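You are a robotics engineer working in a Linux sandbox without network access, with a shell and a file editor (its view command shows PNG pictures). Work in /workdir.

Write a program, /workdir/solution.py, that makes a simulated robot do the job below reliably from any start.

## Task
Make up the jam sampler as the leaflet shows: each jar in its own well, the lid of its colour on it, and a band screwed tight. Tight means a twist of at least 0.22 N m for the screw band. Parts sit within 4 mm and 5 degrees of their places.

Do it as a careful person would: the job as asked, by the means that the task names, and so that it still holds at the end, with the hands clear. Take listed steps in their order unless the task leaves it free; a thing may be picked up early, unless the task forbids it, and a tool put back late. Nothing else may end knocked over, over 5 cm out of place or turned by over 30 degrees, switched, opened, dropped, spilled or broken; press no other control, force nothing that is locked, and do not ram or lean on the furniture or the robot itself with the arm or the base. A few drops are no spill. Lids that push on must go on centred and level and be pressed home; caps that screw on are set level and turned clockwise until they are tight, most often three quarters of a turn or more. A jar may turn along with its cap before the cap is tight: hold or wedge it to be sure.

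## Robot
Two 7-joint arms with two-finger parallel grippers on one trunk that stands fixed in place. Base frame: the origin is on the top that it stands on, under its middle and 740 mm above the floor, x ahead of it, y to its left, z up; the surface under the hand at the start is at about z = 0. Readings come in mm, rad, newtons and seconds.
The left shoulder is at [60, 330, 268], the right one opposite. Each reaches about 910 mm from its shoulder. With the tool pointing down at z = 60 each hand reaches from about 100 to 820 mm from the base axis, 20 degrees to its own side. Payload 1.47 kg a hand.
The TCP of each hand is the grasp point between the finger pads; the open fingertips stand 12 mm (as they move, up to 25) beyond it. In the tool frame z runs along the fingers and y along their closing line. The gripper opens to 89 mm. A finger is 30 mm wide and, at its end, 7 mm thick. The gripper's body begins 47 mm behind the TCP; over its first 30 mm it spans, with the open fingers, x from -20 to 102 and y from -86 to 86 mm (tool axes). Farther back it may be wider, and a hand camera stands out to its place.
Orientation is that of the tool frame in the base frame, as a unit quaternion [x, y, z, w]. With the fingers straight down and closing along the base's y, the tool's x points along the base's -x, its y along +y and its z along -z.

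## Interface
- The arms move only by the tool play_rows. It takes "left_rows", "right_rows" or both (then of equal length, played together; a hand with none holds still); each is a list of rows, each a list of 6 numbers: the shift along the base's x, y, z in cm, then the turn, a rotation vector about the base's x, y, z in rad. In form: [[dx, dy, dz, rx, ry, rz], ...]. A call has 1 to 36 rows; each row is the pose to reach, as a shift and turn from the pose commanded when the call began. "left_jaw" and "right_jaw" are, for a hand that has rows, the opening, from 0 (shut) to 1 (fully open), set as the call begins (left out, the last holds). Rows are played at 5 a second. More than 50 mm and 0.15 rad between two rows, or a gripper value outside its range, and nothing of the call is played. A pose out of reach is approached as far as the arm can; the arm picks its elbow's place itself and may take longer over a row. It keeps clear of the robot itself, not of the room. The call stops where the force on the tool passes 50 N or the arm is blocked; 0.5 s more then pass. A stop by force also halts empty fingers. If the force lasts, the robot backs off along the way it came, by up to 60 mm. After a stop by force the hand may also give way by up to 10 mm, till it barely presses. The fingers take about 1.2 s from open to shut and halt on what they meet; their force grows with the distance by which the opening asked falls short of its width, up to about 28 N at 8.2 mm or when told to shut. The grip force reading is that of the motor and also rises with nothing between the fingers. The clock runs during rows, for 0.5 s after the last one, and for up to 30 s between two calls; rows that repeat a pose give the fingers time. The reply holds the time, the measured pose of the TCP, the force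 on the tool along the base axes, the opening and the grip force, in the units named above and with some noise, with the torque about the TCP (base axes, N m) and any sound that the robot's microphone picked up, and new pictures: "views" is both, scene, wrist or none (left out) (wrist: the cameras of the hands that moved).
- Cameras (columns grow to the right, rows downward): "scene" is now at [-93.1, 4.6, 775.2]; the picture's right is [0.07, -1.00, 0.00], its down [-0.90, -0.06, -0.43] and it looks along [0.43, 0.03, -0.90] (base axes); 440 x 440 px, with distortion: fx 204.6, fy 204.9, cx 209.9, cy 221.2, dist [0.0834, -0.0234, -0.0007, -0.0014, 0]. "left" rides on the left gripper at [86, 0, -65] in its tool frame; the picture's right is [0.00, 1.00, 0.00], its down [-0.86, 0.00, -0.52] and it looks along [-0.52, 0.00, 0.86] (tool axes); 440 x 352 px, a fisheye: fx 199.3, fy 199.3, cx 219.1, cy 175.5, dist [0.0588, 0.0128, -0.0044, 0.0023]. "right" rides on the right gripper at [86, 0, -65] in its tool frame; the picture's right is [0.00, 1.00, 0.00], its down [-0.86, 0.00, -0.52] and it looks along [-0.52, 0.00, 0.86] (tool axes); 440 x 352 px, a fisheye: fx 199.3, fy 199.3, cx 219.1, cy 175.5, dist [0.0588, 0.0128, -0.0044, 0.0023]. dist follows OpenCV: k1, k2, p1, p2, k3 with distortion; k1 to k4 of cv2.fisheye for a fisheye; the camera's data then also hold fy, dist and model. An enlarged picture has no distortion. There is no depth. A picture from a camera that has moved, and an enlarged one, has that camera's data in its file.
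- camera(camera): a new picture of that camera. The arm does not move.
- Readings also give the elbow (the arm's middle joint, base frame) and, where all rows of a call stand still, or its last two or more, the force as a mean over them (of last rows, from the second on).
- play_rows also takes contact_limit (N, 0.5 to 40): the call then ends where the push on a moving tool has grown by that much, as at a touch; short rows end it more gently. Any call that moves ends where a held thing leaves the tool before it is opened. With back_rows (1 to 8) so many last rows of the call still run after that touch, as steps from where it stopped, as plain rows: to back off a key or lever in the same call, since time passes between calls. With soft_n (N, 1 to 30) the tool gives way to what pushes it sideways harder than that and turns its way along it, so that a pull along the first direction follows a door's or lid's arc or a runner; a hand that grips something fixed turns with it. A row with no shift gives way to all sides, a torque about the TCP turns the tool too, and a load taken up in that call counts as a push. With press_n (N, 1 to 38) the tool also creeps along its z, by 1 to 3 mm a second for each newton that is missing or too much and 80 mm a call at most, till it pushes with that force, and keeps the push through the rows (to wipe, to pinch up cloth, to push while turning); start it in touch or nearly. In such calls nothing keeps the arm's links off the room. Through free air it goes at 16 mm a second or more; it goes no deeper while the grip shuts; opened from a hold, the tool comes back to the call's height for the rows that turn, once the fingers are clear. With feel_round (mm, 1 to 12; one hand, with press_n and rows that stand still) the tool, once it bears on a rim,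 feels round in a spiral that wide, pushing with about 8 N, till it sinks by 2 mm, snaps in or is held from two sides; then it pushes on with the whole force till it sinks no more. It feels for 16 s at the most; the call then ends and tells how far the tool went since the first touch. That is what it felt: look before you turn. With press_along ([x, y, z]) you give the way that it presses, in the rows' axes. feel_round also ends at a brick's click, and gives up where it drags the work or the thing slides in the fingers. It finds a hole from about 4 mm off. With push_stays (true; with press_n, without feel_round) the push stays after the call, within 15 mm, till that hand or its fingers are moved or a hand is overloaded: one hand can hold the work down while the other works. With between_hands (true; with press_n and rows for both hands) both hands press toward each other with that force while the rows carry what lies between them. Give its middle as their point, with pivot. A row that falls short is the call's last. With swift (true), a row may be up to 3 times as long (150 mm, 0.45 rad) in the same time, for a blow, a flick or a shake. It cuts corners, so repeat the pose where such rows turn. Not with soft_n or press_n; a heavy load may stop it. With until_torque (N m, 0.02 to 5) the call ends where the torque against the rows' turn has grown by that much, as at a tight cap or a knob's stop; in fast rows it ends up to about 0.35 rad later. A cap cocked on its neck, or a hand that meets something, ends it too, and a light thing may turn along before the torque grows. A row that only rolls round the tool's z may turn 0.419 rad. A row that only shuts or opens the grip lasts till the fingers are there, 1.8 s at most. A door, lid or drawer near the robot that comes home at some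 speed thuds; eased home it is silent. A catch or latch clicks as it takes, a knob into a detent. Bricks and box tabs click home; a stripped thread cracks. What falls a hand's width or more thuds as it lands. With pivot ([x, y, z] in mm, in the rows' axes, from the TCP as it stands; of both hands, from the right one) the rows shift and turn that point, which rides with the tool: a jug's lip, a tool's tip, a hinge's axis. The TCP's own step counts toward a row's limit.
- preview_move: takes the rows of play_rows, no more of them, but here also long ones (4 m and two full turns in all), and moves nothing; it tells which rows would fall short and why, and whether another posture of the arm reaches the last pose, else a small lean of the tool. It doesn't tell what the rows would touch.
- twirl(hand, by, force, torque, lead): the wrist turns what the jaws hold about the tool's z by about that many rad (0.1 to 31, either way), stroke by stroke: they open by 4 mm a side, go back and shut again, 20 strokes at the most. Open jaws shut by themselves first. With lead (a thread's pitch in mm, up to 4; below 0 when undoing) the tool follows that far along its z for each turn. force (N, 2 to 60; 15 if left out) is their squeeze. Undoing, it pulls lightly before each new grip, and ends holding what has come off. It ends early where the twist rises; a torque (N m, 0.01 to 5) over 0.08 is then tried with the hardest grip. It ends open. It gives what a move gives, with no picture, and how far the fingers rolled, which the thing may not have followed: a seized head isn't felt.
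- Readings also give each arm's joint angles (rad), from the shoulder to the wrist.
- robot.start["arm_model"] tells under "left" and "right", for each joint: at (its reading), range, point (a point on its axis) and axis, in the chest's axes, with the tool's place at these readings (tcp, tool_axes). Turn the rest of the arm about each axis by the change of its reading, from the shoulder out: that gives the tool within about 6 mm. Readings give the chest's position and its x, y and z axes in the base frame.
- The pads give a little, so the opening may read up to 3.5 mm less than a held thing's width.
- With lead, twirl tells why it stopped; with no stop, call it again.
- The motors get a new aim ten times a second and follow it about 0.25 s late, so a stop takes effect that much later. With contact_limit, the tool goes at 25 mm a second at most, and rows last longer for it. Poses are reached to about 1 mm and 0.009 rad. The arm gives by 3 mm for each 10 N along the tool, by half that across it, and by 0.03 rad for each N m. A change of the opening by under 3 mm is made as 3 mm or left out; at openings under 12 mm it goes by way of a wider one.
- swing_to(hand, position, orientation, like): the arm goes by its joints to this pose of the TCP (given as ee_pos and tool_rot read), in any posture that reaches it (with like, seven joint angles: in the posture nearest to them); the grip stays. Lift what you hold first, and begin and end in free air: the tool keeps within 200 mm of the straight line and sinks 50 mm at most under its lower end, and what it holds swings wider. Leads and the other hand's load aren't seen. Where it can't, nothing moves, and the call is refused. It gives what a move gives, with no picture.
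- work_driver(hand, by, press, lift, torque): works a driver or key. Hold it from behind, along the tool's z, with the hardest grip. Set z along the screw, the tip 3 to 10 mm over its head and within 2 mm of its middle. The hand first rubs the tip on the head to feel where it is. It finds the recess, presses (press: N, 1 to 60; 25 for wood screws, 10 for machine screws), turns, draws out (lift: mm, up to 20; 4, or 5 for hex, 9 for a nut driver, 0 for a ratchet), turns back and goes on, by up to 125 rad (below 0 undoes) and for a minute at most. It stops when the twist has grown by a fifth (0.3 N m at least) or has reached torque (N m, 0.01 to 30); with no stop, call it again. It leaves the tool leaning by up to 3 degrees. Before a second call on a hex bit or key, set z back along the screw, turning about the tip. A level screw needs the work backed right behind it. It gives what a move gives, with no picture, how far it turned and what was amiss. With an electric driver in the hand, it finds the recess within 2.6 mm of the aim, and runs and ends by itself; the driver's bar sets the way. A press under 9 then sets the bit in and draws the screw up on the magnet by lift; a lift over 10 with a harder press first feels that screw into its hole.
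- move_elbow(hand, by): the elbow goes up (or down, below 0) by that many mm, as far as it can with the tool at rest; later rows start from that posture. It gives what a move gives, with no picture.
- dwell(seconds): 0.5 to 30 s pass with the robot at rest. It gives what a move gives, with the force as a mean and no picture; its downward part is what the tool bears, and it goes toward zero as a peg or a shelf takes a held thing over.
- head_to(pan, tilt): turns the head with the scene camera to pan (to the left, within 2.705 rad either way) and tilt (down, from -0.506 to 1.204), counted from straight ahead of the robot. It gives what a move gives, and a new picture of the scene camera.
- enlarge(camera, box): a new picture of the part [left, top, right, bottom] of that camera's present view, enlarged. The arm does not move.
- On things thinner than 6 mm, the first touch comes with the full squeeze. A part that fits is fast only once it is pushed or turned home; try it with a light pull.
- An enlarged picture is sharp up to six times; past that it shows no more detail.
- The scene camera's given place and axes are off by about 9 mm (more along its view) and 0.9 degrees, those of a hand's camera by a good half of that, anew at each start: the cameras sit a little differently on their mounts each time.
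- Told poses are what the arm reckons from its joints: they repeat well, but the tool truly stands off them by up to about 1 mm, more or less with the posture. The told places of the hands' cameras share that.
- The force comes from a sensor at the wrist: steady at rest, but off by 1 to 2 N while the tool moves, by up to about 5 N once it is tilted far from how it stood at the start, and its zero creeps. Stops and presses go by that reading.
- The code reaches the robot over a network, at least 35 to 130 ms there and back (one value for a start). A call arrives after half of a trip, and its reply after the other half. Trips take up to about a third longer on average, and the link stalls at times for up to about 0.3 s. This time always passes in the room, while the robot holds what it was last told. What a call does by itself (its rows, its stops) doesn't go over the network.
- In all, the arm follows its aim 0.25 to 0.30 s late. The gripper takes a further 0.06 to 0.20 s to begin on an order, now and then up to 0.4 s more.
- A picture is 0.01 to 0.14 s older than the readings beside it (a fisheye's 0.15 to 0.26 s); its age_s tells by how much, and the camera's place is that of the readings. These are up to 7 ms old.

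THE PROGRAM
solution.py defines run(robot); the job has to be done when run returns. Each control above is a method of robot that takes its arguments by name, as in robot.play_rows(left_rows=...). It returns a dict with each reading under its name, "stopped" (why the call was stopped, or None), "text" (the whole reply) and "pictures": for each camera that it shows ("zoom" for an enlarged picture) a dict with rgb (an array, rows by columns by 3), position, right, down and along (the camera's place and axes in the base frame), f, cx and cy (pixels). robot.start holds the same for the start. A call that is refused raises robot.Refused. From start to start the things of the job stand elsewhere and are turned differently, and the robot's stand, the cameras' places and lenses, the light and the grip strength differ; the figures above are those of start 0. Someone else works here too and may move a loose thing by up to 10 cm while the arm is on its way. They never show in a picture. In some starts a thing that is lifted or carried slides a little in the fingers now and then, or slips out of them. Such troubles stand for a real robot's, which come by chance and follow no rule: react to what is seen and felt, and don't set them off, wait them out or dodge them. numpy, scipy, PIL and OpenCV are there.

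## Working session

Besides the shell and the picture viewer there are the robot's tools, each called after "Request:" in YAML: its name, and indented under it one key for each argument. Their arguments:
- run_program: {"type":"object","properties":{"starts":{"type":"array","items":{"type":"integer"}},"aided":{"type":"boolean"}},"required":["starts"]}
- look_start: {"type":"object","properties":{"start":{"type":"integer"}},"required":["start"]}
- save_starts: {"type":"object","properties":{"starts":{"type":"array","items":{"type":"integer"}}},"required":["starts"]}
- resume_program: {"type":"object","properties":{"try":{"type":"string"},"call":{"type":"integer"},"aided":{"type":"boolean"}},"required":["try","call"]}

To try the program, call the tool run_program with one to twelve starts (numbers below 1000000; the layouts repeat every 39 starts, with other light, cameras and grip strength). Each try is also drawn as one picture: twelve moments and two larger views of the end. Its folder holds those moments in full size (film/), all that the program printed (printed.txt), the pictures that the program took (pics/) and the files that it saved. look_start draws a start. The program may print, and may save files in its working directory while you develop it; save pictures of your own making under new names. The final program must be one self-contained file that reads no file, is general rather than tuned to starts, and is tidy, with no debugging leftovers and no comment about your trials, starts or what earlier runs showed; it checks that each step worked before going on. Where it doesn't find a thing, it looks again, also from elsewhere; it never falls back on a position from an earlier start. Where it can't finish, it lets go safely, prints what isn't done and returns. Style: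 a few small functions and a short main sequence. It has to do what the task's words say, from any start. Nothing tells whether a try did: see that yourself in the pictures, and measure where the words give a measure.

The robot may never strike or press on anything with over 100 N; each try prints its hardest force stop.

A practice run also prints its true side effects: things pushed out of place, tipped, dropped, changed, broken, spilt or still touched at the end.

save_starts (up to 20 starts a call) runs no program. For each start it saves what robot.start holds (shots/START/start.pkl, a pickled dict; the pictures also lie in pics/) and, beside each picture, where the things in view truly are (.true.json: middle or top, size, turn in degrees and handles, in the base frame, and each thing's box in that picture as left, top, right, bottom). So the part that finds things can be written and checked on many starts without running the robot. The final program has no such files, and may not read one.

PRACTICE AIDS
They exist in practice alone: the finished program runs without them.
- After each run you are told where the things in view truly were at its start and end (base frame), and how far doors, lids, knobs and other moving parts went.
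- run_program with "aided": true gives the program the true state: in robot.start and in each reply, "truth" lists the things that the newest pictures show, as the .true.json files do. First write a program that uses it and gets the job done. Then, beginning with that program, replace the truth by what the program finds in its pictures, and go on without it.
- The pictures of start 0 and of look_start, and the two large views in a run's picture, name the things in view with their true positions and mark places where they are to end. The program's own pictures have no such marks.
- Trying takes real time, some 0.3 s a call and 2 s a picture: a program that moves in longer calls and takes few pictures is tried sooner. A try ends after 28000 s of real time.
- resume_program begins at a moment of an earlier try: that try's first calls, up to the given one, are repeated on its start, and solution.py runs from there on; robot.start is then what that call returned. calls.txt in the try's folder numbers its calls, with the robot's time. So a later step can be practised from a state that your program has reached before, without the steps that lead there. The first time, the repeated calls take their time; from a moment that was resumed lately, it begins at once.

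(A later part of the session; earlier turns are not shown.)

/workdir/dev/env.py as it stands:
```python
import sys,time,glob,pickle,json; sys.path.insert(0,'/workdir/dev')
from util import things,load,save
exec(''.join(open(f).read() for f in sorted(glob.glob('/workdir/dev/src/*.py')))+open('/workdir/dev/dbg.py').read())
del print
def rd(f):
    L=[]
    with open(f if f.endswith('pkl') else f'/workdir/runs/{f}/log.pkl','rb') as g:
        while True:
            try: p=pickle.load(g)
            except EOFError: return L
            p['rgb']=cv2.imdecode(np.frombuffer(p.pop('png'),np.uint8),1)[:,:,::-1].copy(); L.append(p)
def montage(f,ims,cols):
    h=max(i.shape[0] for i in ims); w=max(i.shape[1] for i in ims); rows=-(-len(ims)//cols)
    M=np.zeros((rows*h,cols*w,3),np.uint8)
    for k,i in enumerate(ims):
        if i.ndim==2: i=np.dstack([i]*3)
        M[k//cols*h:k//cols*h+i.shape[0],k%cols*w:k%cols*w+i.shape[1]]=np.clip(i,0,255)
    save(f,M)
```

```bash
cd /workdir && cat dev/src/h_job.py dev/src/i_screw.py dev/src/j_main.py
```

```text
# ---------------------------------------------------------------- picking and placing

AIMING = 195.0
MEETING = np.array([370.0, 0.0, 230.0])
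CLOSE_UP_OFFSET = (0.7, 0.0, 0.9)  # a part between the fingers looks this much farther off and lower than it is
NUDGES = [(0, 0, 0), (0, 0, 0), (-1.3, 0, 0), (1.3, 0, 0), (0, -1.3, 0), (0, 1.3, 0)]
# origin: the pose at which to put the part back; top and axis: the part's, in the tool frame
Hold = namedtuple("Hold", "hand origin part top axis")


class Porter:
    """Brings parts to their wells, checking each move and trying again where it failed."""

    def __init__(self, table, arms, eyes):
        self.table, self.arms, self.eyes = table, arms, eyes
        self.hold = None

    def note_hold(self, hand, origin, part):
        axes = self.arms.axes(hand)
        self.hold = Hold(hand, origin, part, (part.top - self.arms.read(hand, "ee_pos")) @ axes, part.axis @ axes)

    def held_part(self):
        """The held part where the hand has it now."""
        hand, _, part, top, axis = self.hold
        axes = self.arms.axes(hand)
        return part.but(top=self.arms.read(hand, "ee_pos") + axes @ top, axis=axes @ axis, score=0.3)

    def still_held(self):
        return abs(self.arms.read(self.hold.hand, "width") - 2 * self.hold.part.kind.radius + 1) < 3

    def pose_for(self, top, azimuth, tip=0.0):
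        """The pose that has the held part with its top there, upright or tipped by that angle toward the azimuth."""
        pose = np.array([0, 0, 0, azimuth, wrap(np.arctan2(-self.hold.axis[0], -self.hold.axis[2]) + tip)])
        return shifted(pose, top - tool_axes(pose) @ self.hold.top)

    def let_go(self):
        hand, opening = self.hold.hand, self.hold.part.kind.opening
        self.hold = None
        self.arms.set_jaws(hand, opening)
        self.arms.rise(hand, HOVER)

    def put_back(self):
        """Sets the held part down where it was taken, or failing that where the hand is."""
        hand = self.hold.hand
        if self.still_held():
            self.arms.travel(hand, at_height(self.hold.origin, AIMING))
        if self.still_held():
            self.arms.feel(hand, at_height(self.arms.pose(hand), 20))
            if self.held_part().axis[2] > 0.9:
                self.table.loose.append(self.held_part())
        self.let_go()

    def approach(self, part, colour, attempt):
        """Sends a hand over the part, in a way that suits the well of this colour; returns the plan, or None."""
        table, hover = self.table, max(122, part.top[2] + 60)
        table.lane += [part.top[1] - 170, part.top[1] + 170]
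        plans = transfer_plans(table, part, table.well(colour, part.kind.end_top), self.arms.busy)
        for plan in in_turn(plans, attempt):
            print("plan", plan.hand, deg(plan.pose))  #dbg
            if self.arms.send(plan.hand, at_height(plan.pose, hover), [plan.pose], part.kind.opening):
                return plan
        return None

    def pick(self, part, colour, attempt):
        """Takes the part for the well of this colour, or notes where it has gone; true if it is in a hand."""
        table, plan = self.table, self.approach(part, colour, attempt)
        table.loose.remove(part)
        if not plan:
            if part.toppled():
                self.pull_clear(part, attempt)
            return False
        seen = self.eyes.inspect(plan.hand, part)
        if not seen:
            table.clutter = []
            self.eyes.look_around(plan.hand, part.kind, colour)
            return False
        shift = seen.top - part.top
        as_planned = np.linalg.norm(shift) < 8 and seen.axis @ part.axis > 0.97 and seen.fallen == part.fallen
        if as_planned and self.grasp(plan.hand, seen, shifted(plan.pose, shift)):
            return not seen.fallen or self.hand_over()
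        table.loose.append(seen)
        return False

    def pull_clear(self, jar, attempt):
        """Takes a toppled jar that has rolled against something by its ends, and lays it where there is room."""
        jar = jar.but(kind=ENDWISE_JAR, top=jar.resting_place() + ENDWISE_JAR.height * UP)
        plan = self.approach(jar, jar.colour, attempt)
        if plan and self.reach_down(plan.hand, plan.pose):
            self.arms.set_jaws(plan.hand, 0)
            self.note_hold(plan.hand, np.append(self.table.free_spot(plan.hand)[:4], plan.pose[4]), jar)
            self.put_back()
            self.eyes.look_around(plan.hand, JAR, jar.colour)

    def reach_down(self, hand, grip):
        """Lowers the open hand to the pose grip; true if it got there, else notes what stopped the fingertips."""
        arms = self.arms
        if not arms.feel(hand, grip, at_height(grip, arms.pose(hand)[2]), limit=5) or arms.pose(hand)[2] < grip[2] + 2:
            return True
        for across in np.multiply([-1, 1], arms.read(hand, "width") / 2 + 4):
            x, y, z = arms.read(hand, "ee_pos") + arms.axes(hand) @ [0, across, FINGERTIP]
            self.table.clutter.append((x, y, 8, z + 5))
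        return False

    def grasp(self, hand, part, grip):
        """Lowers the hand round the part and shuts it; true if width and picture show it held."""
        if not self.reach_down(hand, grip):
            return False
        if part.fallen and part.kind is LID:  # its thin rim lies on the table, so the fingertips have to stay down
            self.arms.press(hand, 18)
            self.arms.press(hand, 18, opening=0)
        else:
            self.arms.set_jaws(hand, 0)
        if part.toppled():
            seen = part.but(axis=-heading(grip[3]), score=1.0)
        else:
            seen = measure(self.eyes.close_on(hand, part), part, around(part.top, 5, 0.5))
        print("gripped", seen.top - part.top, "%.2f" % seen.score, truth(seen))  #dbg
        self.note_hold(hand, grip, seen)
        if not self.still_held() or seen.score < 0.45:
            self.let_go()
        return bool(self.hold)

    def pass_across(self, offer, apart, roll):
        """Moves the held part into the other hand, rolled so that the fingers miss each other, and leaves it there."""
        arms, giver, kind = self.arms, self.hold.hand, self.hold.part.kind
        taker = OTHER[giver]
        if not arms.roll(taker, roll):
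            arms.feel(giver, offer, limit=5)
            if arms.shuts_on(taker, kind):
                self.note_hold(taker, self.table.free_spot(taker), self.held_part())
            arms.set_jaws(OTHER[self.hold.hand], kind.opening)
            arms.move(giver, apart)
        arms.roll(taker, 0.0)

    def hand_over(self):
        """Gives a part that had fallen to the other hand, which takes it by its proper top; true if it did."""
        arms, giver, part = self.arms, self.hold.hand, self.held_part()
        self.note_hold(giver, self.hold.origin, part.by_proper_top())
        arms.rise(giver, 100)
        taker, azimuth = OTHER[giver], SIDE[giver] * np.pi / 2
        offer = self.pose_for(MEETING, azimuth, -np.pi / 2)
        apart = shifted(offer, 70 * heading(azimuth))
        take = backed_off(np.append(MEETING, [azimuth, -np.pi / 2]), FINGERTIP - min(part.kind.grip + 1, 32))
        if arms.travel(giver, apart, [offer]) and arms.travel(taker, backed_off(take), [take], part.kind.opening):
            if arms.move(taker, take):
                self.pass_across(offer, apart, 0.0 if part.toppled() else azimuth)
            arms.move(taker, backed_off(take))
        print("handed", self.hold.hand == taker, truth(self.held_part()))  #dbg
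        arms.park(OTHER[self.hold.hand])
        if self.hold.hand == giver:
            self.put_back()
            self.eyes.look_around(giver, part.kind, part.colour)
        return bool(self.hold)

    def check_hold(self, view):
        """Notes how the held part has slid or tipped in the fingers; true if it can still be set in level."""
        held = self.held_part()
        seen = measure(view, held, around(held.top, 4, 1, np.arange(-10, 4)), rise=3, tilt=0.05)
        seen.top += from_frame((0, 0, self.arms.pose(self.hold.hand)[3]), CLOSE_UP_OFFSET)
        print("held", seen.top - held.top, np.degrees(seen.axis[:2]), "%.2f" % seen.score, truth(held))  #dbg
        if np.linalg.norm(seen.axis - held.axis) < 0.04:
            seen.axis = held.axis
            if seen.kind is JAR and np.linalg.norm(seen.top - held.top) < 2:
                seen.top = held.top
        if seen.score > 0.65:
            self.note_hold(self.hold.hand, self.hold.origin, seen)
        return seen.score > 0.65 and abs(self.hold.axis[1]) < 0.07

    def aim(self, colour):
        """Looks at the held part and its place in one picture; returns where its top is to go, or None."""
        view = self.eyes.close(self.hold.hand, self.held_part().top, self.table.well(colour))
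        place = find_place(view, self.table, colour, 12) if self.check_hold(view) else None
        return None if place is None else at_height(place, self.hold.part.kind.end_top)

    def carry(self, colour, attempt):
        """Takes the held part over its well; true if it got there."""
        hand, kind = self.hold.hand, self.hold.part.kind
        top = self.table.well(colour, kind.end_top)
        plans = shortlist(ranked_grips(self.table, hand, top - kind.grip * UP, self.pose_for(top, 0)[4], kind.opening))
        for plan in in_turn(plans, attempt):
            goal = self.pose_for(top, plan.pose[3])
            if not self.still_held() or self.arms.travel(hand, at_height(goal, AIMING), [goal]):
                return self.still_held()
        return False

    def lower(self, top):
        """Feels the held part down until it bears; true if its top got down to there."""
        arms, hand = self.arms, self.hold.hand
        goal = self.pose_for(top, arms.pose(hand)[3])
        high, low, deep = (shifted(goal, rise * UP) for rise in (30, 18, -4))
        limit = 6 if self.hold.part.kind is JAR else 2.5
        if arms.move(hand, high) and not arms.feel(hand, low, high, limit):
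            arms.feel(hand, deep, low, limit, step=2)
        print("touch", self.held_part().top - top, truth(self.held_part()))  #dbg
        return self.still_held() and self.held_part().top[2] < top[2] + 7.5

    def sits(self, hand, part):
        """Whether a part that was just set down lies level in its place; if it lies askew, it counts as loose again."""
        if part.kind is JAR:
            return bool(locate(self.eyes.close(hand, part.top, at_height(part.top, CADDY_TOP)), part, 4))
        seen = self.eyes.inspect_placed(hand, part)
        off_aim, off_well = (np.hypot(*(seen.top - place)[:2]) for place in (part.top, self.table.well(part.colour)))
        perched = part.kind is LID and off_well > 6 and seen.top[2] > LID.end_top + 0.3
        if seen.score > 0.5 and (off_aim > 3 or perched or np.linalg.norm(seen.axis[:2]) > 0.06):
            self.table.loose.append(seen)
            return False
        return seen.score > 0.5

    def place(self, colour):
        """Sets the held part down in its place and lets go of it; true if it is seen to sit there."""
        hand, kind = self.hold.hand, self.hold.part.kind
        for attempt, nudge in enumerate(NUDGES):
            top = self.aim(colour) if self.carry(colour, attempt) else None
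            if top is not None and self.lower(top + nudge):
                if kind is BAND:
                    self.arms.press(hand, 7)
                self.let_go()
                if self.sits(hand, Part(kind, colour, top)):
                    self.table.filled[colour], self.table.clutter = kind, []
                    return True
            if not self.hold or not self.still_held() or (top is None and attempt):
                break
        if not (self.hold and self.still_held()):  # a lost part may have dropped into its place
            self.table.enter(Part(kind, colour, self.table.well(colour, kind.end_top), score=0.1))
        if self.hold:
            self.put_back()
        self.eyes.look_around(hand, kind, colour)
        self.eyes.follow_caddy(hand)
        return False

    def next_part(self, kind, colour):
        """The loose part for this well, or None; bands are taken in the order in which the wells lie."""
        def rank(part):
            return part.colour is None, part.top[1] * np.sin(self.table.caddy[2])

        parts = [part for part in self.table.loose if part.kind is kind and part.colour in (colour, None)]
        return min(parts, key=rank, default=None)

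    def bring(self, kind, colour):
        """Puts a part of this kind at the well of this colour."""
        for attempt in range(12):
            TAG[0] = f"{kind.name} {colour}"; print("=====", TAG[0])  #dbg
            if not self.next_part(kind, colour):
                self.eyes.search(kind, colour, attempt)
            part = self.next_part(kind, colour)
            if part and self.pick(part, colour, attempt) and self.place(colour):
                return
        raise GiveUp(f"the {kind.name} could not be brought to its place")

    def clear_away(self):
        """Sets down what is held, opens the hands and takes them aside."""
        with suppress(GiveUp):
            if self.hold:
                self.put_back()
        for hand in sorted(HANDS, key=lambda hand: self.arms.pose(hand)[2]):
            with suppress(GiveUp):
                self.arms.set_jaws(hand, BAND.opening)
                self.arms.park(hand)


# ---------------------------------------------------------------- screwing

TWISTS = [0.42, 0.38, 0.32, 0.3, 0.28] + [0.25] * 7  # N m that are enough after each stroke; a weak grip slips early
ALOFT = np.array([330.0, 240.0, 300.0])  # high enough for a level hand's wrist to clear the other jars


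class Screwer:
    """Screws the bands down and tightens them."""

    def __init__(self, porter):
        self.porter, self.table, self.arms, self.eyes = porter, porter.table, porter.arms, porter.eyes

    def seated_band(self, colour):
        return Part(BAND, colour, self.table.well(colour, BAND.end_top))

    def run_down(self, hand, start, centre, angle):
        """Turns the band in strokes of this angle until it resists, pressing lightly so that the jar stands still."""
        arms = self.arms
        for _ in range(int(10 / angle) + 1):
            arms.set_jaws(hand, 0)
            resists = arms.turn(hand, centre, angle, 0.14, press_n=7, press_along=[0, 0, -1], until_torque=0.09)
            print("stroke", truth(Part(BAND, None, centre)))  #dbg
            arms.set_jaws(hand, AJAR)
            if resists:
                return
            start = at_height(start, arms.pose(hand)[2])
            arms.feel(hand, shifted(start, 8 * UP), limit=6)
            arms.move(hand, start)

    def screw_on(self, colour):
        """Runs the band down its thread until it is seen seated."""
        arms, band = self.arms, self.seated_band(colour)
        for _, hand, first, last in screwing_plans(self.table, band.top, arms.busy):
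            print("screw plan", hand, deg(first), deg(last))  #dbg
            if not arms.send(hand, at_height(first, HOVER), [first, last], AJAR):
                continue
            centre = self.eyes.inspect_placed(hand, band).top
            start = shifted(first, centre - band.top)
            if not arms.feel(hand, start, at_height(start, HOVER), limit=5):
                self.run_down(hand, start, centre, first[3] - last[3])
                arms.rise(hand, HOVER)
                seen = self.eyes.inspect_placed(hand, band)
                if seen.score > 0.5 and seen.top[2] < BAND.end_top + 1.5:
                    return
        raise GiveUp("the band does not run down its thread")

    def stroke(self, hand, start, centre):
        """Grips the band anew and turns it in small steps, farther while the twist peaks; returns the highest twist."""
        arms, twists = self.arms, [0.0]
        arms.set_jaws(hand, AJAR)
        arms.feel(hand, start, limit=6)
        arms.call("dwell", seconds=0.5)
        slack = arms.twist(hand, centre)
        if arms.shuts_on(hand, BAND):
            for step in range(10):
                if twists[-1] > TWISTS[0] or (step >= 7 and twists[-1] < max(0.2, max(twists) - 0.03)):
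                    break
                arms.turn(hand, centre, STROKE / 7, STROKE)
                twists.append(arms.twist(hand, centre) - slack)
                print("twist", "%.2f" % twists[-1], truth(Part(BAND, None, centre))[-7:], truth(Part(JAR, None, centre))[-7:])  #dbg
        return max(twists)

    def hold_and_wrench(self, hand, turn, hold, centre):
        """With this hand round the band, shuts the other on the jar and turns the band; true if it got tight."""
        arms, other, tight = self.arms, OTHER[hand], False
        if arms.travel(other, backed_off(hold), [hold], AJAR):
            held = not arms.feel(other, hold, backed_off(hold), limit=6) and arms.shuts_on(other, JAR)
            tight = held and any(self.stroke(hand, turn, centre) > enough for enough in TWISTS)
            arms.set_jaws(other, AJAR)
            arms.move(other, backed_off(hold))
        if not self.porter.hold:
            arms.set_jaws(hand, AJAR)
        arms.park(other)
        return tight

    def tighten_in_well(self, band, hand, turn, hold):
        """Tightens the band with its jar standing in the well; true if that worked."""
        print("tighten plan", hand, deg(turn), deg(hold))  #dbg
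        if not self.arms.send(hand, at_height(turn, CRUISE), [turn], AJAR):
            return False
        seen = measure(self.eyes.close(hand, band.top), band, around(band.top, 12, 0.8))
        print("band", seen.top - band.top, "%.2f" % seen.score, truth(seen))  #dbg
        if seen.score < 0.5:
            self.eyes.follow_caddy(hand)
            return False
        turn, hold = shifted([turn, hold], seen.top - band.top)
        blocked = self.arms.feel(hand, turn, at_height(turn, CRUISE), limit=6)
        return not blocked and self.hold_and_wrench(hand, turn, hold, seen.top)

    def wrench_held_jar(self):
        """Takes a jar that is held by its band to where the other hand has room; true if the band got tight there."""
        porter, hand = self.porter, self.porter.hold.hand
        turn = porter.pose_for(ALOFT * [1, SIDE[hand], 1], 0.3 * SIDE[hand])
        if not (self.arms.rise(hand, 215) and self.arms.travel(hand, turn)
                and porter.check_hold(self.eyes.close(hand, porter.held_part().top))):
            return False
        top = porter.held_part().top
        hold = backed_off(np.append(top - 48 * UP, [1.1 * SIDE[hand], -np.pi / 2]), 10)
        return self.hold_and_wrench(hand, turn, hold, top)

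    def tighten_aloft(self, band, attempt):
        """Lifts the jar out of its well, tightens the band and sets the jar back; true if it got tight."""
        self.table.loose = [band]
        if not self.porter.pick(band, band.colour, attempt):
            return False
        del self.table.filled[band.colour]
        tight = self.wrench_held_jar()
        if not self.porter.place(band.colour):
            self.porter.bring(BAND, band.colour)
        return tight

    def tighten(self, colour):
        """Turns the band tight with one hand while the other holds the jar: in its well, if both get at it there."""
        TAG[0] = f"tighten {colour}"; print("=====", TAG[0])  #dbg
        self.table.loose = []
        plans = iter(tightening_plans(self.table, self.seated_band(colour).top))
        for attempt in range(6):
            for hand in (OTHER[self.arms.busy], self.arms.busy):
                self.arms.park(hand)
            band = self.seated_band(colour)
            plan = attempt < 3 and next((plan for plan in plans if self.arms.can_meet(*plan[1:])), None)
            if self.tighten_in_well(band, *plan[1:]) if plan else self.tighten_aloft(band, attempt):
                return
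        raise GiveUp("the band could not be turned tight")


# ---------------------------------------------------------------- the job

def leaflet_steps(porter, screwer):
    """The leaflet's steps in their order: a description and an action each."""
    steps = [(f"{colour} jar in its well", partial(porter.bring, JAR, colour)) for colour in COLOURS]
    steps += [(f"lid on the {colour} jar", partial(porter.bring, LID, colour)) for colour in COLOURS]
    for colour in COLOURS:
        steps += [(f"band on the {colour} jar", partial(porter.bring, BAND, colour)),
                  (f"band of the {colour} jar screwed down", partial(screwer.screw_on, colour))]
    return steps + [(f"band of the {colour} jar tight", partial(screwer.tighten, colour)) for colour in COLOURS]


def run(robot):
    table = Table()
    arms = Arms(robot, table)
    eyes = Eyes(robot, arms, table)
    porter = Porter(table, arms, eyes)
    steps = leaflet_steps(porter, Screwer(porter))
    try:
        arms.stand_back()
        eyes.first_survey()
        for part in table.loose: print("loose", part.kind.name, part.colour, part.top, "%.2f" % part.score, truth(part))  #dbg
        while steps:
            steps[0][1]()
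            print("Done:", steps.pop(0)[0])
    except GiveUp as problem:
        print(f"Stopped: {problem}. Not done:", "; ".join(description for description, _ in steps))
    porter.clear_away()
```

```bash
cd /workdir && cat dev/x_drop3.py; cat dev/seg.sh; ls runs | tail -12; dev/seg.sh 041_start4 "DROP ('jar', 'red')" 60 200
```

```text
# practice only: lets go of some parts in mid-carry to try the recovery; a colour that fails is skipped
DROPS={('jar','red'):1,('jar','green'):1,('lid','red'):1,('lid','orange'):1,('band','purple'):1}
def _drop(arms,hand): arms.set_jaws(hand,80); arms.set_jaws(hand,0)
_carry=Porter.carry
def _dropping(self,colour,attempt):
    key=(self.hold.part.kind.name,colour); hand=self.hold.hand; arms=self.arms
    if DROPS.get(key) and not TAG[0].startswith('tighten'):
        DROPS[key]-=1
        rng=np.random.default_rng(int(abs(self.table.caddy[0])*100)+len(colour)+sum(DROPS.values()))
        p=at_height(arms.pose(hand),178); p[:2]+=rng.uniform(0,0.85)*(self.table.well(colour)-p[:3])[:2]
        ok=arms.travel(hand,p); print('DROP',key,ok,deg(p))
        if ok: _drop(arms,hand); return False
    return _carry(self,colour,attempt)
Porter.carry=_dropping
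_wrench=Screwer.wrench_held_jar; ONCE=[1]
def _slip(self):
    if ONCE:
        ONCE.pop(); hand=self.porter.hold.hand; self.arms.rise(hand,213)
        if int(self.table.caddy[0]*10)%2: self.arms.travel(hand,self.porter.pose_for(np.array([330, 240 * SIDE[hand], 250]), 0.3 * SIDE[hand]))
        print('DROP aloft',deg(self.arms.pose(hand))); _drop(self.arms,hand); return False
    return _wrench(self)
Screwer.wrench_held_jar=_slip
_steps=leaflet_steps; SKIP=set()
def leaflet_steps(porter,screwer):
    def guarded(d,a):
        c=[c for c in COLOURS if c in d.split()][0]
        if c not in SKIP:
            try: a()
            except GiveUp as e: print('FAIL',d,e); SKIP.add(c); porter.clear_away()
    return [(d,partial(guarded,d,a)) for d,a in _steps(porter,screwer)]
#!/bin/bash
# seg.sh RUN_startN 'DROP pattern' lines [all]
f=/workdir/runs/$1/log.txt
if [ -z "$4" ]; then sed -n "/$2/,\$p" $f | grep -v "^  #\|^well\|^follow\|^=====\|HEARD" | grep -Ev "^locate [a-z]+ [A-Za-z]+ \[[^]]*\] 0\.[01]. (T|$)|^toppled .* 0\.[0-5].$" | sed 's/  */ /g; s/ yaw.*//' | cut -c1-130 | head -$3; else sed -n "/$2/,\$p" $f | sed 's/  */ /g' | cut -c1-$4 | head -$3; fi
039_start5
039_start8
040_start35
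040_start8
041_start10
041_start11
041_start16
041_start3
041_start35
041_start4
041_start5
041_start8
DROP ('jar', 'red') True [251.1 74.5 178. -70.2 28.2]
 #67 t121 l n1 [251.4 74.3 177.4] -70/28.1 F [-0.3 0.3 -0.2] Tz -0.01 w 79.6 q [ 0.4 -0.1 0.6 2.2 -0.1 1.4 -0.2] left_jaw=0.90 
HEARD thud
 #68 t123 l n1 [251.4 74.3 177.3] -70/28.1 F [-0.4 0.2 -0.4] Tz -0.02 w 0.0 q [ 0.4 -0.1 0.6 2.2 -0.1 1.4 -0.2] left_jaw=0.00 
 #69 t125 l n1 [251.4 74.3 177.2] -70/28.1 F [-0.3 0.2 -0.2] Tz -0.01 w 74.0 q [ 0.4 -0.1 0.6 2.2 -0.1 1.4 -0.2] left_jaw=0.83 
 #70 t127 l n5 [251.5 74.4 240.6] -70/28.1 F [-0.2 -0.1 -0.8] Tz -0.02 w 88.7 q [ 0.4 -0.1 0.5 2.1 -0.1 1.6 -0.2] left_jaw=1.00 
toppled [-2.8 23.5 3. ] 0.52 0.89
spotted jar red [204.1 363.1 50. ] True 0.89 T[-18.1 0.9 13. ] tilt 90 yaw 82.0
 #75 t131 l n10 [ 325. -189.3 262.8] -60/-0.0 F [ 0. -0.1 -0.8] Tz -0.01 w 88.7 q [ 0.6 0.4 0.6 1.4 -0.2 1.3 0.2] 
well [-2.1 0.7 -0. ] 0.94
well [-1.1 0.4 -0. ] 0.88
follow [ 0.4 -0.8 0. ] [336.8 -60.6 28. ] [ 339.3 -318.8 28. ]
===== jar red
plan left [204.7 363. 42.4 -6.8 28. ]
 #82 t140 l n24 [204.1 362.8 121.8] -7/28.1 F [-0.3 -0.1 -0.3] Tz -0.01 w 74.0 q [-0. -0.6 -0.1 2.9 -0.1 1.3 -0.1] left_jaw=0.83 
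toppled [13.6 13.6 1.9] 0.53 0.39
 #85 t143 l n6 [204.7 362.6 239.9] -7/28.1 F [-0.1 0.2 -0.4] Tz 0.02 w 88.7 q [-0. -0.7 -0. 2.6 -0.1 1.8 -0.2] left_jaw=1.00 
toppled [-0.3 2.9 3. ] 0.69 0.96
spotted jar red [204.6 361.2 50. ] True 0.96 T[-18.6 2.8 13. ] tilt 90 yaw 82.0
===== jar red
plan left [205.2 361.1 42.4 -7.4 28. ]
 #90 t147 l n8 [204.8 361.2 122.3] -7/27.8 F [-0.3 0. -0.4] Tz 0.01 w 74.0 q [-0. -0.6 -0. 2.9 -0.1 1.3 -0.1] left_jaw=0.83 
toppled [13.7 13.9 1.9] 0.51 0.47
 #93 t150 l n6 [205.2 361. 239.3] -7/27.7 F [ 0.1 0.1 -0.4] Tz 0.0 w 88.7 q [-0. -0.7 -0. 2.6 -0.1 1.7 -0.2] left_jaw=1.00 
toppled [-0.6 5.6 3. ] 0.69 0.94
spotted jar red [204.2 361. 50. ] True 0.94 T[-18.2 3. 13. ] tilt 90 yaw 82.0
===== jar red
plan left [204.9 361. 42.4 -7.3 28. ]
 #98 t154 l n8 [205. 361.2 122.2] -7/28.2 F [ 0.2 0.3 -0.5] Tz 0.02 w 74.0 q [-0. -0.6 -0.1 2.9 -0.1 1.3 -0.1] left_jaw=0.83 
toppled [13.3 14.1 1.9] 0.52 0.36
 #101 t157 l n6 [205. 360.9 240.6] -7/28.2 F [-0.2 0.1 -0.8] Tz 0.0 w 88.7 q [-0. -0.7 -0. 2.6 -0.1 1.8 -0.2] left_jaw=1.00 
toppled [0.4 6.5 3. ] 0.69 0.94
spotted jar red [204.5 361. 50. ] True 0.94 T[-18.5 3. 13. ] tilt 90 yaw 82.0
===== jar red
plan left [205.1 360.9 42.4 -7.3 28. ]
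 #106 t161 l n8 [204.8 360.9 121.4] -7/27.9 F [-0.4 0.3 -0.1] Tz 0.02 w 74.0 q [-0. -0.6 -0.1 2.9 -0.1 1.3 -0.1] left_jaw=0.83 
toppled [13.3 14.1 1.9] 0.52 0.38
 #109 t165 l n6 [205. 360.6 240.7] -7/27.8 F [-0.6 0. -0.8] Tz 0.0 w 88.7 q [-0. -0.7 -0. 2.6 -0.1 1.8 -0.2] left_jaw=1.00 
toppled [-2. -4.6 3. ] 0.68 0.96
spotted jar red [204.5 360.9 50. ] True 0.96 T[-18.5 3.1 13. ] tilt 90 yaw 82.0
===== jar red
plan left [205.1 360.9 42.4 -7.6 28. ]
 #114 t169 l n8 [205.1 361.4 121.2] -8/28.1 F [-0.5 0.2 -0.4] Tz 0.01 w 74.0 q [-0. -0.6 -0.1 2.9 -0.1 1.3 -0.1] left_jaw=0.83 
toppled [13.6 13.5 1.9] 0.50 0.35
 #117 t172 l n6 [205.2 361.3 240.4] -8/28.0 F [ 0. -0.1 -0.9] Tz -0.01 w 88.7 q [-0. -0.7 -0. 2.6 -0.1 1.8 -0.2] left_jaw=1.00 
toppled [0.3 4.1 3. ] 0.69 0.93
spotted jar red [204.5 360.9 50. ] True 0.93 T[-18.5 3.1 13. ] tilt 90 yaw 82.0
===== jar red
plan left [205.1 360.8 42.4 -7.5 28. ]
 #122 t176 l n8 [204.5 361.3 122.2] -8/28.0 F [-0.2 0.4 -0.4] Tz 0.03 w 74.0 q [-0. -0.6 -0.1 2.9 -0.1 1.3 -0.1] left_jaw=0.83 
toppled [13.4 13.8 1.9] 0.51 0.36
 #125 t179 l n6 [204.8 361. 239.4] -8/28.0 F [-0.3 0.3 -0.6] Tz 0.02 w 88.7 q [-0. -0.7 -0. 2.6 -0.1 1.8 -0.2] left_jaw=1.00 
toppled [-0.6 -0.4 3. ] 0.69 0.96
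spotted jar red [204.8 361.1 50. ] True 0.96 T[-18.8 2.9 13. ] tilt 90 yaw 82.0
===== jar red
plan left [205.4 361. 42.4 -7.5 28. ]
 #130 t183 l n8 [205.6 360.9 122.3] -8/28.0 F [-0.4 0.1 -0.6] Tz 0.01 w 74.0 q [-0. -0.6 -0. 2.9 -0.1 1.3 -0.1] left_jaw=0.83 
toppled [13.4 13.7 1.9] 0.52 0.38
 #133 t186 l n6 [205.6 360.9 239.9] -8/28.0 F [-0.3 0.2 -0.3] Tz 0.01 w 88.7 q [-0. -0.7 -0. 2.6 -0.1 1.8 -0.2] left_jaw=1.00 
toppled [-1.1 5.9 3. ] 0.69 0.96
```

```bash
cd /workdir && dev/seg.sh 041_start5 "DROP ('jar', 'red')" 50 200; echo ----------; dev/seg.sh 041_start35 "DROP ('lid', 'orange')" 50 200
```

```text
DROP ('jar', 'red') True [574. 497.7 178. 29.7 0. ]
 #64 t122 l n1 [574.2 497.5 177.7] 30/0.0 F [ 0.1 -0.7 -0.1] Tz 0.01 w 80.1 q [-0.1 0.3 -0.2 1.8 0.1 1. 0.2] left_jaw=0.90 
HEARD thud
 #65 t124 l n1 [574.2 497.5 177.5] 30/0.0 F [ 0.1 -0.7 0.1] Tz 0.01 w 0.0 q [-0.1 0.3 -0.2 1.8 0.1 1. 0.2] left_jaw=0.00 
 #66 t126 l n1 [574.2 497.5 177.4] 30/0.0 F [ 0. -0.6 0.2] Tz 0.01 w 73.3 q [-0.1 0.3 -0.2 1.8 0.1 1. 0.2] left_jaw=0.83 
 #67 t127 l n5 [574.1 497.7 240.4] 30/0.0 F [ 0.2 -0.5 0.1] Tz 0.01 w 88.7 q [-0.1 0.2 -0.2 1.7 0. 1.2 0.2] left_jaw=1.00 
toppled [ 1.4 -3.4 4. ] 0.81 0.89
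spotted jar red [603.4 462.4 50. ] True 0.89 T[-13.4 -13.4 13. ] tilt 90 yaw 138.0
 #72 t134 l n18 [278.4 125.8 263.1] -40/-0.0 F [ 0.2 -0.5 0.2] Tz 0.02 w 88.7 q [ 0.4 -0.6 0.2 2.5 0.1 1.3 -0.1] 
well [-1.8 1.2 0. ] 0.83
well [-1.8 1. 0. ] 0.96
follow [ 1.6 -2.3 -0. ] [407.2 141.1 28. ] [156.5 80.3 28. ]
===== jar red
===== jar red
 #79 t142 l n22 [186. 709.2 319.9] 72/-0.2 F [ 0.1 -0.5 0. ] Tz 0.01 w 88.7 q [-0.5 -0.4 -0.7 2.1 -0.2 1.4 0.2] 
 #80 t144 l n6 [258.5 756.9 319.7] 65/0.1 F [ 0. -0.7 0. ] Tz 0.0 w 88.7 q [-0.4 -0. -0.7 1.8 -0. 1.4 0. ] left_jaw=1.00 
toppled [-4. -3.5 4. ] 0.86 0.89
spotted jar red [602.4 462.5 50. ] True 0.89 T[-12.4 -13.5 13. ] tilt 90 yaw 138.0
 #84 t149 l n11 [413.5 516.4 319.7] 28/0.1 F [ 0.1 -0.3 0.1] Tz 0.01 w 88.7 q [-0.1 -0.3 -0.3 2.1 -0.1 1.4 0.1] left_jaw=1.00 
toppled [ 2.5 -2. 4. ] 0.96 0.93
 #88 t153 l n10 [610. 350.1 320. ] 2/0.2 F [ 0. -0.2 0.1] Tz 0.01 w 88.7 q [ 0.1 0.3 -0.2 1.5 0. 1.4 -0. ] left_jaw=1.00 
 #90 t157 l n11 [524.4 36.4 320.2] -32/-0.2 F [ 0. -0.4 -0.1] Tz 0.02 w 88.7 q [ 0.4 0.2 0.1 1.5 -0. 1.4 0. ] left_jaw=1.00 
locate jar red [ 347.1 -366.3 70. ] 0.27 [-4.4 7.1 0. ] [0. 0.] 0.18 T[-30.7 689.3 -0. ] tilt 0 yaw -40.0
locate jar red [ 347.1 -366.3 70. ] 0.31 [19.5 37.7 29. ] [-0.6 -0.5] 0.32 T[-54.6 658.6 -29. ] tilt 0 yaw -40.0
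locate jar red [ 347.1 -366.3 70. ] 0.34 [-3.9 -0.4 0.6] [0.1 2.4] 0.23 T[-31.2 696.7 -0.6] tilt 0 yaw -40.0
toppled [-18.4 -15.5 5.5] 0.29 0.32
 #96 t163 l n11 [234.9 15. 320.4] -61/0.1 F [ 0.2 -0.7 0.1] Tz 0.01 w 88.7 q [ 0.7 -0.4 0.3 2.2 0.1 1.4 -0.1] left_jaw=1.00 
 #99 t169 l n25 [185.6 709.5 319.8] 72/0.1 F [ 0.1 -0.5 0.1] Tz 0.01 w 88.7 q [-0.4 -0.4 -0.7 2. -0.3 1.4 0.2] 
 #100 t171 r n6 [ 258.4 -756.2 319.8] -65/-0.4 F [ 0. -0.5 0.1] Tz 0.0 w 88.7 q [-0.4 -0. -0.7 1.8 -0. 1.4 0. ] right_jaw=1.00 
locate jar red [ 228.7 -341.7 70. ] 0.02 [16.7 8.7 -0. ] [ 0. -0.] 0.26 T[ 66.6 663. 0. ] tilt 0 yaw -40.0
locate jar red [ 228.7 -341.7 70. ] 0.06 [17.2 0.4 5.5] [ 1.5 -2. ] 0.31 T[ 66.1 671.4 -5.5] tilt 0 yaw -40.0
locate jar red [ 228.7 -341.7 70. ] 0.35 [ 19.7 -15.6 18.3] [-0.3 0.2] 0.38 T[ 63.6 687.3 -18.3] tilt 0 yaw -40.0
toppled [-10.6 6.9 0.9] 0.41 0.49
 #106 t178 r n11 [ 413.3 -517. 320.7] -28/0.2 F [-0.3 -0.7 0.4] Tz 0.01 w 88.7 q [-0.1 -0.3 -0.3 2. -0.1 1.4 0.1] right_jaw=1.00 
locate jar red [ 243.8 -331.2 70. ] 0.61 [ 3.6 0.3 -0. ] [0. 0.] 0.28 T[ 64.6 660.9 0. ] tilt 0 yaw -40.0
locate jar red [ 243.8 -331.2 70. ] 0.66 [11. -6.1 11.6] [3.5 0.5] 0.34 T[ 57.3 667.2 -11.6] tilt 0 yaw -40.0
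locate jar red [ 243.8 -331.2 70. ] 0.81 [ 4.7 -0.7 1.9] [0.9 0.4] 0.28 T[ 63.5 661.9 -1.9] tilt 0 yaw -40.0
locate jar red [ 247.1 -329.6 70. ] 0.62 [ 0.4 -1.1 -0. ] [0. 0.] 0.33 T[ 64.5 660.7 0. ] tilt 0 yaw -40.0
locate jar red [ 247.1 -329.6 70. ] 0.66 [ 7.9 -10. 13.4] [ 0.7 -2. ] 0.39 T[ 57. 669.6 -13.4] tilt 0 yaw -40.0
locate jar red [ 247.1 -329.6 70. ] 0.81 [-1.8 -0.6 -2. ] [ 1.2 -0.9] 0.46 T[ 66.7 660.2 2. ] tilt 0 yaw -40.0
toppled [5.1 3.5 5.5] 0.36 0.43
 #114 t186 r n10 [ 609.2 -349.6 319.5] -2/-0.1 F [-0.2 -0.3 0.1] Tz 0.0 w 88.7 q [ 0.1 0.3 -0.1 1.5 0. 1.4 -0. ] right_jaw=1.00 
locate jar red [ 434.5 -837.1 70. ] 0.16 [-5.3 8.6 -0. ] [0. 0.] 0.25 T[-117.2 1158.5 0. ] tilt 0 yaw -40.0
locate jar red [ 434.5 -837.1 70. ] 0.27 [ 8. 26.8 15.1] [ 0.9 -0.9] 0.39 T[-130.5 1140.3 -15.1] tilt 0 yaw -40.0
locate jar red [ 434.5 -837.1 70. ] 0.63 [-7.6 7.2 -1.7] [0.2 0.8] 0.36 T[-114.9 1159.9 1.7] tilt 0 yaw -40.0
locate jar red [ 331.9 -239.5 70. ] 0.08 [ -2.7 -12.2 -0. ] [ 0. -0.] 0.40 T[-17.2 581.7 0. ] tilt 0 yaw -40.0
locate jar red [ 331.9 -239.5 70. ] 0.11 [ -2.3 -11.5 -0.3] [ 0.3 -1.1] 0.36 T[-17.6 581. 0.3] tilt 0 yaw -40.0
locate jar red [ 331.9 -239.5 70. ] 0.77 [10.3 3. 0.7] [0. 4.1] 0.43 T[-30.2 566.5 -0.7] tilt 0 yaw -40.0
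toppled [-0.8 0.3 3.8] 0.33 0.46
 #122 t195 r n11 [525.2 -36.1 319.8] 32/-0.0 F [ 0.1 -0.6 0. ] Tz 0.0 w 88.7 q [ 0.4 0.3 0.2 1.5 -0. 1.4 0. ] right_jaw=1.00 
----------
DROP ('lid', 'orange') True [369.7 4.3 178. 40. 0.1]
 #299 t500 r n1 [369.6 4.3 177.2] 40/0.2 F [-0.2 0.3 -0.5] Tz 0.01 w 79.5 q [ 0.3 0. 0.5 2.2 -0. 1. 0.1] right_jaw=0.90 
HEARD thud
 #300 t502 r n1 [369.6 4.3 177.2] 40/0.2 F [-0.2 0.3 -0.4] Tz 0.0 w 0.0 q [ 0.3 0. 0.5 2.2 -0. 1. 0.1] right_jaw=0.00 
 #301 t504 r n1 [369.5 4.3 177.1] 40/0.2 F [-0.2 0.3 -0.4] Tz 0.0 w 65.5 q [ 0.3 0. 0.5 2.2 -0. 1. 0.1] right_jaw=0.74 
 #302 t506 r n5 [369.7 4.2 240.3] 40/0.1 F [-0.2 0.4 -0.4] Tz 0.0 w 88.5 q [ 0.3 -0.1 0.5 2.1 0. 1.1 0.1] right_jaw=1.00 
locate lid orange [451.7 125. 4. ] 0.01 T[ 0.3 -0. 0. ] tilt 179 yaw -102.0
locate lid orange [451.7 125. 4. ] 0.01 T[ 0.3 -0. 0. ] tilt 179 yaw -102.0
locate lid orange [451.7 125. 4. ] 0.99 [ 0.3 -0.5 -1.3] [-0.3 -0.2] 1.00 T[0. 0.5 1.3] tilt 179 yaw -102.0
spotted lid orange [452. 124.5 2.7] True 1.00 T[0. 0.5 1.3] tilt 179 yaw -102.0
 #307 t510 r n8 [218.1 107.9 263.2] 70/0.1 F [-0.1 0.4 -0.7] Tz 0.0 w 88.5 q [ 0.5 -0. 0.7 2. 0. 1.2 -0. ] 
locate lid red [350.2 93.5 84. ] 1.00 [-3.4 -2. -0. ] [ 0. -0.] 0.97 T[0.2 0.5 0. ] tilt 0 yaw -14.0
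locate jar green [ 92.4 103.5 82. ] 1.00 [-3.3 -6.1 -0. ] [-0. -0.] 0.97 T[-0.1 -0.4 0. ] tilt 0 yaw 115.0
follow [ 3.7 4.2 -0. ] [346.8 91.5 84. ] [89.1 97.4 82. ]
===== lid orange
plan left [452. 124.5 19.7 20. 0. ]
 #314 t521 r n35 [ 185.7 -708.7 319.8] -71/-0.3 F [-0.3 0.6 -0.4] Tz 0.01 w 88.5 q [-0.6 -0.3 -0.6 2.1 -0.2 1.4 0.2] 
 #316 t527 l n25 [452. 124.3 121.6] 20/0.2 F [ 0.1 0.3 -0.4] Tz 0.0 w 66.0 q [0.5 0.1 0. 2.3 0. 0.8 0.8] left_jaw=0.74 
locate lid orange [452. 124.5 2.7] 0.00 T[0. 0.5 1.3] tilt 179 yaw -102.0
locate lid orange [452. 124.5 2.7] 0.00 T[0. 0.5 1.3] tilt 179 yaw -102.0
locate lid orange [452. 124.5 2.7] 1.00 [0.5 1.7 1. ] [-0.1 -0.1] 1.00 T[-0.5 -1.2 0.3] tilt 179 yaw -102.0
 #319 t534 l n23 [452.4 126.2 21.1] 20/-0.1 F [ 0.4 0.5 -0.3] Tz 0.0 w 66.0 q [ 0.5 0.3 -0. 2.3 0. 0.5 0.8] act_limit=5 
 #320 t537 l n3 [454.1 124.3 17.8] 20/-0.2 F [-5.3 0.8 17.7] Tz 0.15 w 70.5 q [ 0.5 0.3 -0. 2.3 0. 0.5 0.8] press_n=18 ess_along=[0, 0, -1] 
 #321 t539 l n6 [457. 122.1 25.8] 20/-0.7 F [-0.2 -2.8 18. ] Tz 0.04 w 42.8 q [ 0.5 0.3 -0. 2.3 0. 0.5 0.8] press_n=18 ess_along=[0, 0, -1] left_jaw=0.00 
gripped [ 1.2 -1.8 -0. ] 0.65 T[-0.8 -0.3 1.3] tilt 179 yaw -102.0
 #324 t544 l n1 [457.8 121.8 29.5] 20/-0.6 F [ 0. 0.6 -0.5] Tz -0.01 w 66.0 q [ 0.5 0.3 -0.1 2.3 0. 0.5 0.8] left_jaw=0.74 
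 #325 t546 l n7 [452.4 126.6 145.3] 20/-0.3 F [ 0.2 0.5 -0.6] Tz -0.01 w 66.0 q [ 0.5 0. -0. 2.3 0. 0.8 0.8] 
===== lid orange
plan left [452.5 126.2 20.7 -40. 0. ]
 #327 t550 l n16 [452.5 125.8 122.4] -40/0.2 F [ 0. 0.4 -0.6] Tz -0.01 w 66.0 q [ 0.5 0.1 -0. 2.3 0. 0.8 -0.2] left_jaw=0.74 
locate lid orange [452.5 126.2 3.7] 0.00 T[ 1.5 -3.2 0.3] tilt 180 yaw -102.0
locate lid orange [452.5 126.2 3.7] 0.00 T[ 1.5 -3.2 0.3] tilt 180 yaw -102.0
locate lid orange [452.5 126.2 3.7] 1.00 [ 1.8 -2.4 -0.6] [0.4 0.2] 1.00 T[-0.3 -0.8 0.8] tilt 180 yaw -102.0
 #330 t557 l n23 [454.9 123.8 19.9] -40/-0.2 F [0.5 0.3 0.6] Tz 0.02 w 66.0 q [ 0.5 0.3 -0. 2.3 0. 0.5 -0.2] act_limit=5 
 #331 t559 l n3 [456.1 125. 20. ] -40/-0.1 F [-7.2 6.2 20.5] Tz 0.05 w 64.5 q [ 0.5 0.3 -0. 2.3 0. 0.5 -0.2] press_n=18 ess_along=[0, 0, -1] 
 #332 t562 l n6 [458.4 120.1 28.6] -40/-0.6 F [-1.1 -1.2 17.5] Tz 0.04 w 5.2 q [ 0.5 0.3 -0. 2.3 0. 0.5 -0.2] press_n=18 ess_along=[0, 0, -1] left_jaw=0.00 
gripped [ 3.4 2.3 -0. ] 0.71 T[-0.7 -1.1 0.8] tilt 180 yaw -101.0
 #335 t566 l n1 [458.5 120.9 29. ] -40/-0.4 F [ 0.4 0.4 -0.5] Tz 0.0 w 66.0 q [ 0.5 0.3 -0. 2.3 0. 0.5 -0.2] left_jaw=0.74 
 #336 t568 l n7 [454.5 123.8 149.2] -40/0.0 F [ 0.3 0.6 -0.6] Tz 0.0 w 66.0 q [ 0.5 0. -0. 2.3 0. 0.9 -0.2] 
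===== lid orange
plan left [454.3 123.8 20.2 -50. 0. ]
 #338 t571 l n10 [453.9 123.8 121.7] -50/-0.0 F [ 0.3 0.4 -0.7] Tz -0.01 w 66.0 q [ 0.5 0.1 0. 2.3 -0. 0.8 -0.4] left_jaw=0.74 
locate lid orange [454.3 123.8 3.2] 0.02 T[2.7 1.2 0.8] tilt 180 yaw -101.0
locate lid orange [454.3 123.8 3.2] 0.02 T[2.7 1.2 0.8] tilt 180 yaw -101.0
locate lid orange [454.3 123.8 3.2] 1.00 [-0.8 -2.8 0.1] [0.2 0.3] 1.00 T[3.5 4. 0.7] tilt 180 yaw -101.0
 #341 t578 l n23 [453.5 121. 20.8] -50/-0.0 F [ 0.2 0.5 -0.6] Tz 0.0 w 66.0 q [ 0.5 0.3 0. 2.3 -0. 0.5 -0.4] act_limit=5 
 #342 t580 l n3 [455.3 121. 18.1] -50/-0.1 F [-6.4 4.4 18.7] Tz -0.04 w 70.5 q [ 0.5 0.3 0. 2.3 -0. 0.5 -0.4] press_n=18 ess_along=[0, 0, -1] 
 #343 t583 l n6 [459.6 120. 25.6] -50/-0.7 F [ 1.5 2.3 16.3] Tz -0.03 w 43.2 q [ 0.5 0.3 0. 2.3 0. 0.5 -0.4] press_n=18 ess_along=[0, 0, -1] left_jaw=0.00 
gripped [ 1.7 -0. 0. ] 0.52 T[ 0.7 -1. 1.7] tilt 177 yaw -103.0
 #346 t587 l n1 [460.2 118.7 28.2] -50/-0.5 F [ 0.2 0.1 -0.3] Tz -0.01 w 65.5 q [ 0.5 0.3 0. 2.3 0. 0.5 -0.4] left_jaw=0.74 
```

```bash
cd /workdir && cat dev/pics.py; python3 dev/pics.py 041_start4 82 88; cp view/a.png view/a4.png; python3 dev/pics.py 041_start5 67 71; cp view/a.png view/a5.png; grep -n "^loose" runs/041_start5/log.txt | cut -c1-100
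```

```text
exec(open('/workdir/dev/env.py').read())
# pics.py run from to [cols scale]
L=[p for p in rd(sys.argv[1]) if int(sys.argv[2])<=p['n']<=int(sys.argv[3])]; cols=int(sys.argv[4]) if len(sys.argv)>4 else 4; sc=float(sys.argv[5]) if len(sys.argv)>5 else 0.7
ims=[]
for p in L:
    im=cv2.resize(p['rgb'],None,fx=sc,fy=sc,interpolation=cv2.INTER_AREA); cv2.putText(im,str(p['n']),(3,14),0,0.5,(0,255,255)); ims.append(im)
montage('/workdir/view/a.png',ims,min(cols,len(ims)))
23:loose jar green [255.1 524.7  70. ] 0.79 T[0.9 1.3 0. ] tilt 0 yaw 15.0
24:loose band None [152.  531.3  14. ] 0.71 T[ 1.  -2.3  0. ] tilt 0 yaw 111.0
25:loose jar purple [312.2 328.5  70. ] 0.80 T[-0.2  1.5 -0. ] tilt 0 yaw -40.0
26:loose jar red [593.6 540.8  70. ] 0.83 T[-1.6 -2.8 -0. ] tilt 0 yaw -143.0
27:loose jar orange [468.8 536.1  70. ] 0.72 T[-1.8 -1.1 -0. ] tilt 0 yaw 108.0
28:loose lid orange [306.3 -56.3  24. ] 0.81 T[-1.3  1.3  0. ] tilt 0 yaw 167.0
29:loose lid green [ 200.5 -122.5   24. ] 0.80 T[-0.5  1.5  0. ] tilt 0 yaw 167.0
30:loose band None [210.9 325.3  14. ] 0.65 T[-2.9  2.7 -0. ] tilt 0 yaw -29.0
31:loose band None [ 613.8 -101.2   14. ] 0.76 T[ 0.2 -1.8  0. ] tilt 0 yaw 83.0
32:loose lid red [ 286.1 -139.8   24. ] 0.69 T[-0.1 -1.2  0. ] tilt 0 yaw 167.0
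33:loose lid purple [219.2 -34.7  24. ] 0.81 T[ 0.8 -0.3 -0. ] tilt 0 yaw 167.0
34:loose band None [445.8 -94.2  14. ] 0.79 T[ 0.2 -1.8  0. ] tilt 0 yaw -79.0
```

View /workdir/view/a4.png

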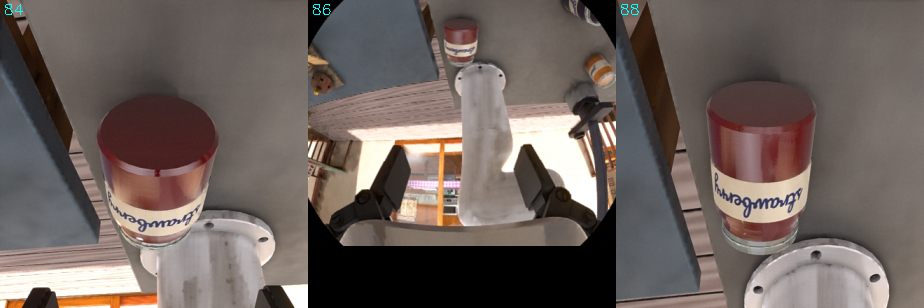

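View /workdir/view/a5.png

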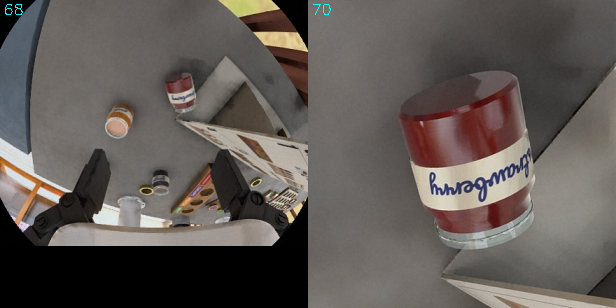

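```bash
cd /workdir && cat dev/build.sh && cat dev/ed.py && diff -r dev/src dev/src_041 && echo same; cat dev/sum.py; ls dev | tr '\n' ' '
```

```text
#!/bin/bash
# build.sh final | build.sh [extra files]   (lines ending in #dbg are left out of the final build)
cd /workdir
if [ "$1" = final ]; then cat dev/src/*.py | grep -v '#dbg$' > solution.py; else cat dev/src/*.py dev/dbg.py "$@" > solution.py; fi
python3 -m py_compile solution.py && wc -l solution.py
def edit(f,a,b):
    f=f if f.startswith('/') else '/workdir/dev/src/'+f; s=open(f).read(); assert s.count(a)==1,(f,a,s.count(a)); open(f,'w').write(s.replace(a,b))
def between(f,a,b,new):
    f='/workdir/dev/src/'+f; s=open(f).read(); i=s.index(a); j=s.index(b,i) if b else len(s); open(f,'w').write(s[:i]+new+s[j:])
same
import sys,glob,re
for f in sorted(glob.glob(f'/workdir/runs/{sys.argv[1]}_start*/log.txt')):
    L=[l.strip() for l in open(f)]
    steps=[l[6:] for l in L if l.startswith('=====')]
    rep={s:steps.count(s) for s in steps if steps.count(s)>1}
    cnt=lambda p:sum(l.startswith(p) for l in L)
    print(f.split('/')[-2],'done',cnt('Done'),'repeats',rep,'touch',cnt('touch'),'screwplans',cnt('screw plan'),'follow',cnt('follow'),[l[:90] for l in L if l.startswith(('Stopped','CRASH','REFUSED'))])
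    out=''
    for l in L:
        if l.startswith('===== tighten'): out+=' | '+l.split()[-1][0]+':'
        elif out and l.startswith('tighten plan'): out+=' W'
        elif out and l.startswith('plan'): out+=' A'
        elif l.startswith('twist'): out+=' %d'%round(100*float(l.split()[1]))
    print('   ',out[:420])
aimerr.py base0.py bench.py build.sh c1.py c2.py c3.py c4.py c5.py c6.py c7.py c8.py calls.sh collect.py dbg.py drops.py e1.py e2.py e3.py e4.py e5.py e6.py e7.py e8.py e9.py ed.py env.py fallen.pkl fk.py jarset.pkl jarset.py lay.py layouts.pkl log.sh lowlids.py mk_meet.py mkfallen.py mkset.py mont.py pics.py plan_test.py seg.sh set short.sh slides.py src src_027 src_031 src_035 src_036 src_037 src_038 src_039 src_041 step.sh sum.py t1.py t10.py t11.py t12.py t13.py t14.py t2.py t20.py t21.py t22.py t23.py t24.py t25.py t26.py t27.py t28.py t29.py t3.py t30.py t31.py t32.py t33.py t34.py t35.py t36.py t37.py t4.py t5.py t6.py t7.py t8.py t9.py toppled.pkl tplans.pkl util.py v1.py v2.py x1.py x2.py x_aloft.py x_drop.py x_drop2.py x_drop3.py x_fall.py x_meet.py x_meet2.py x_pinch.py x_twist.py 
```

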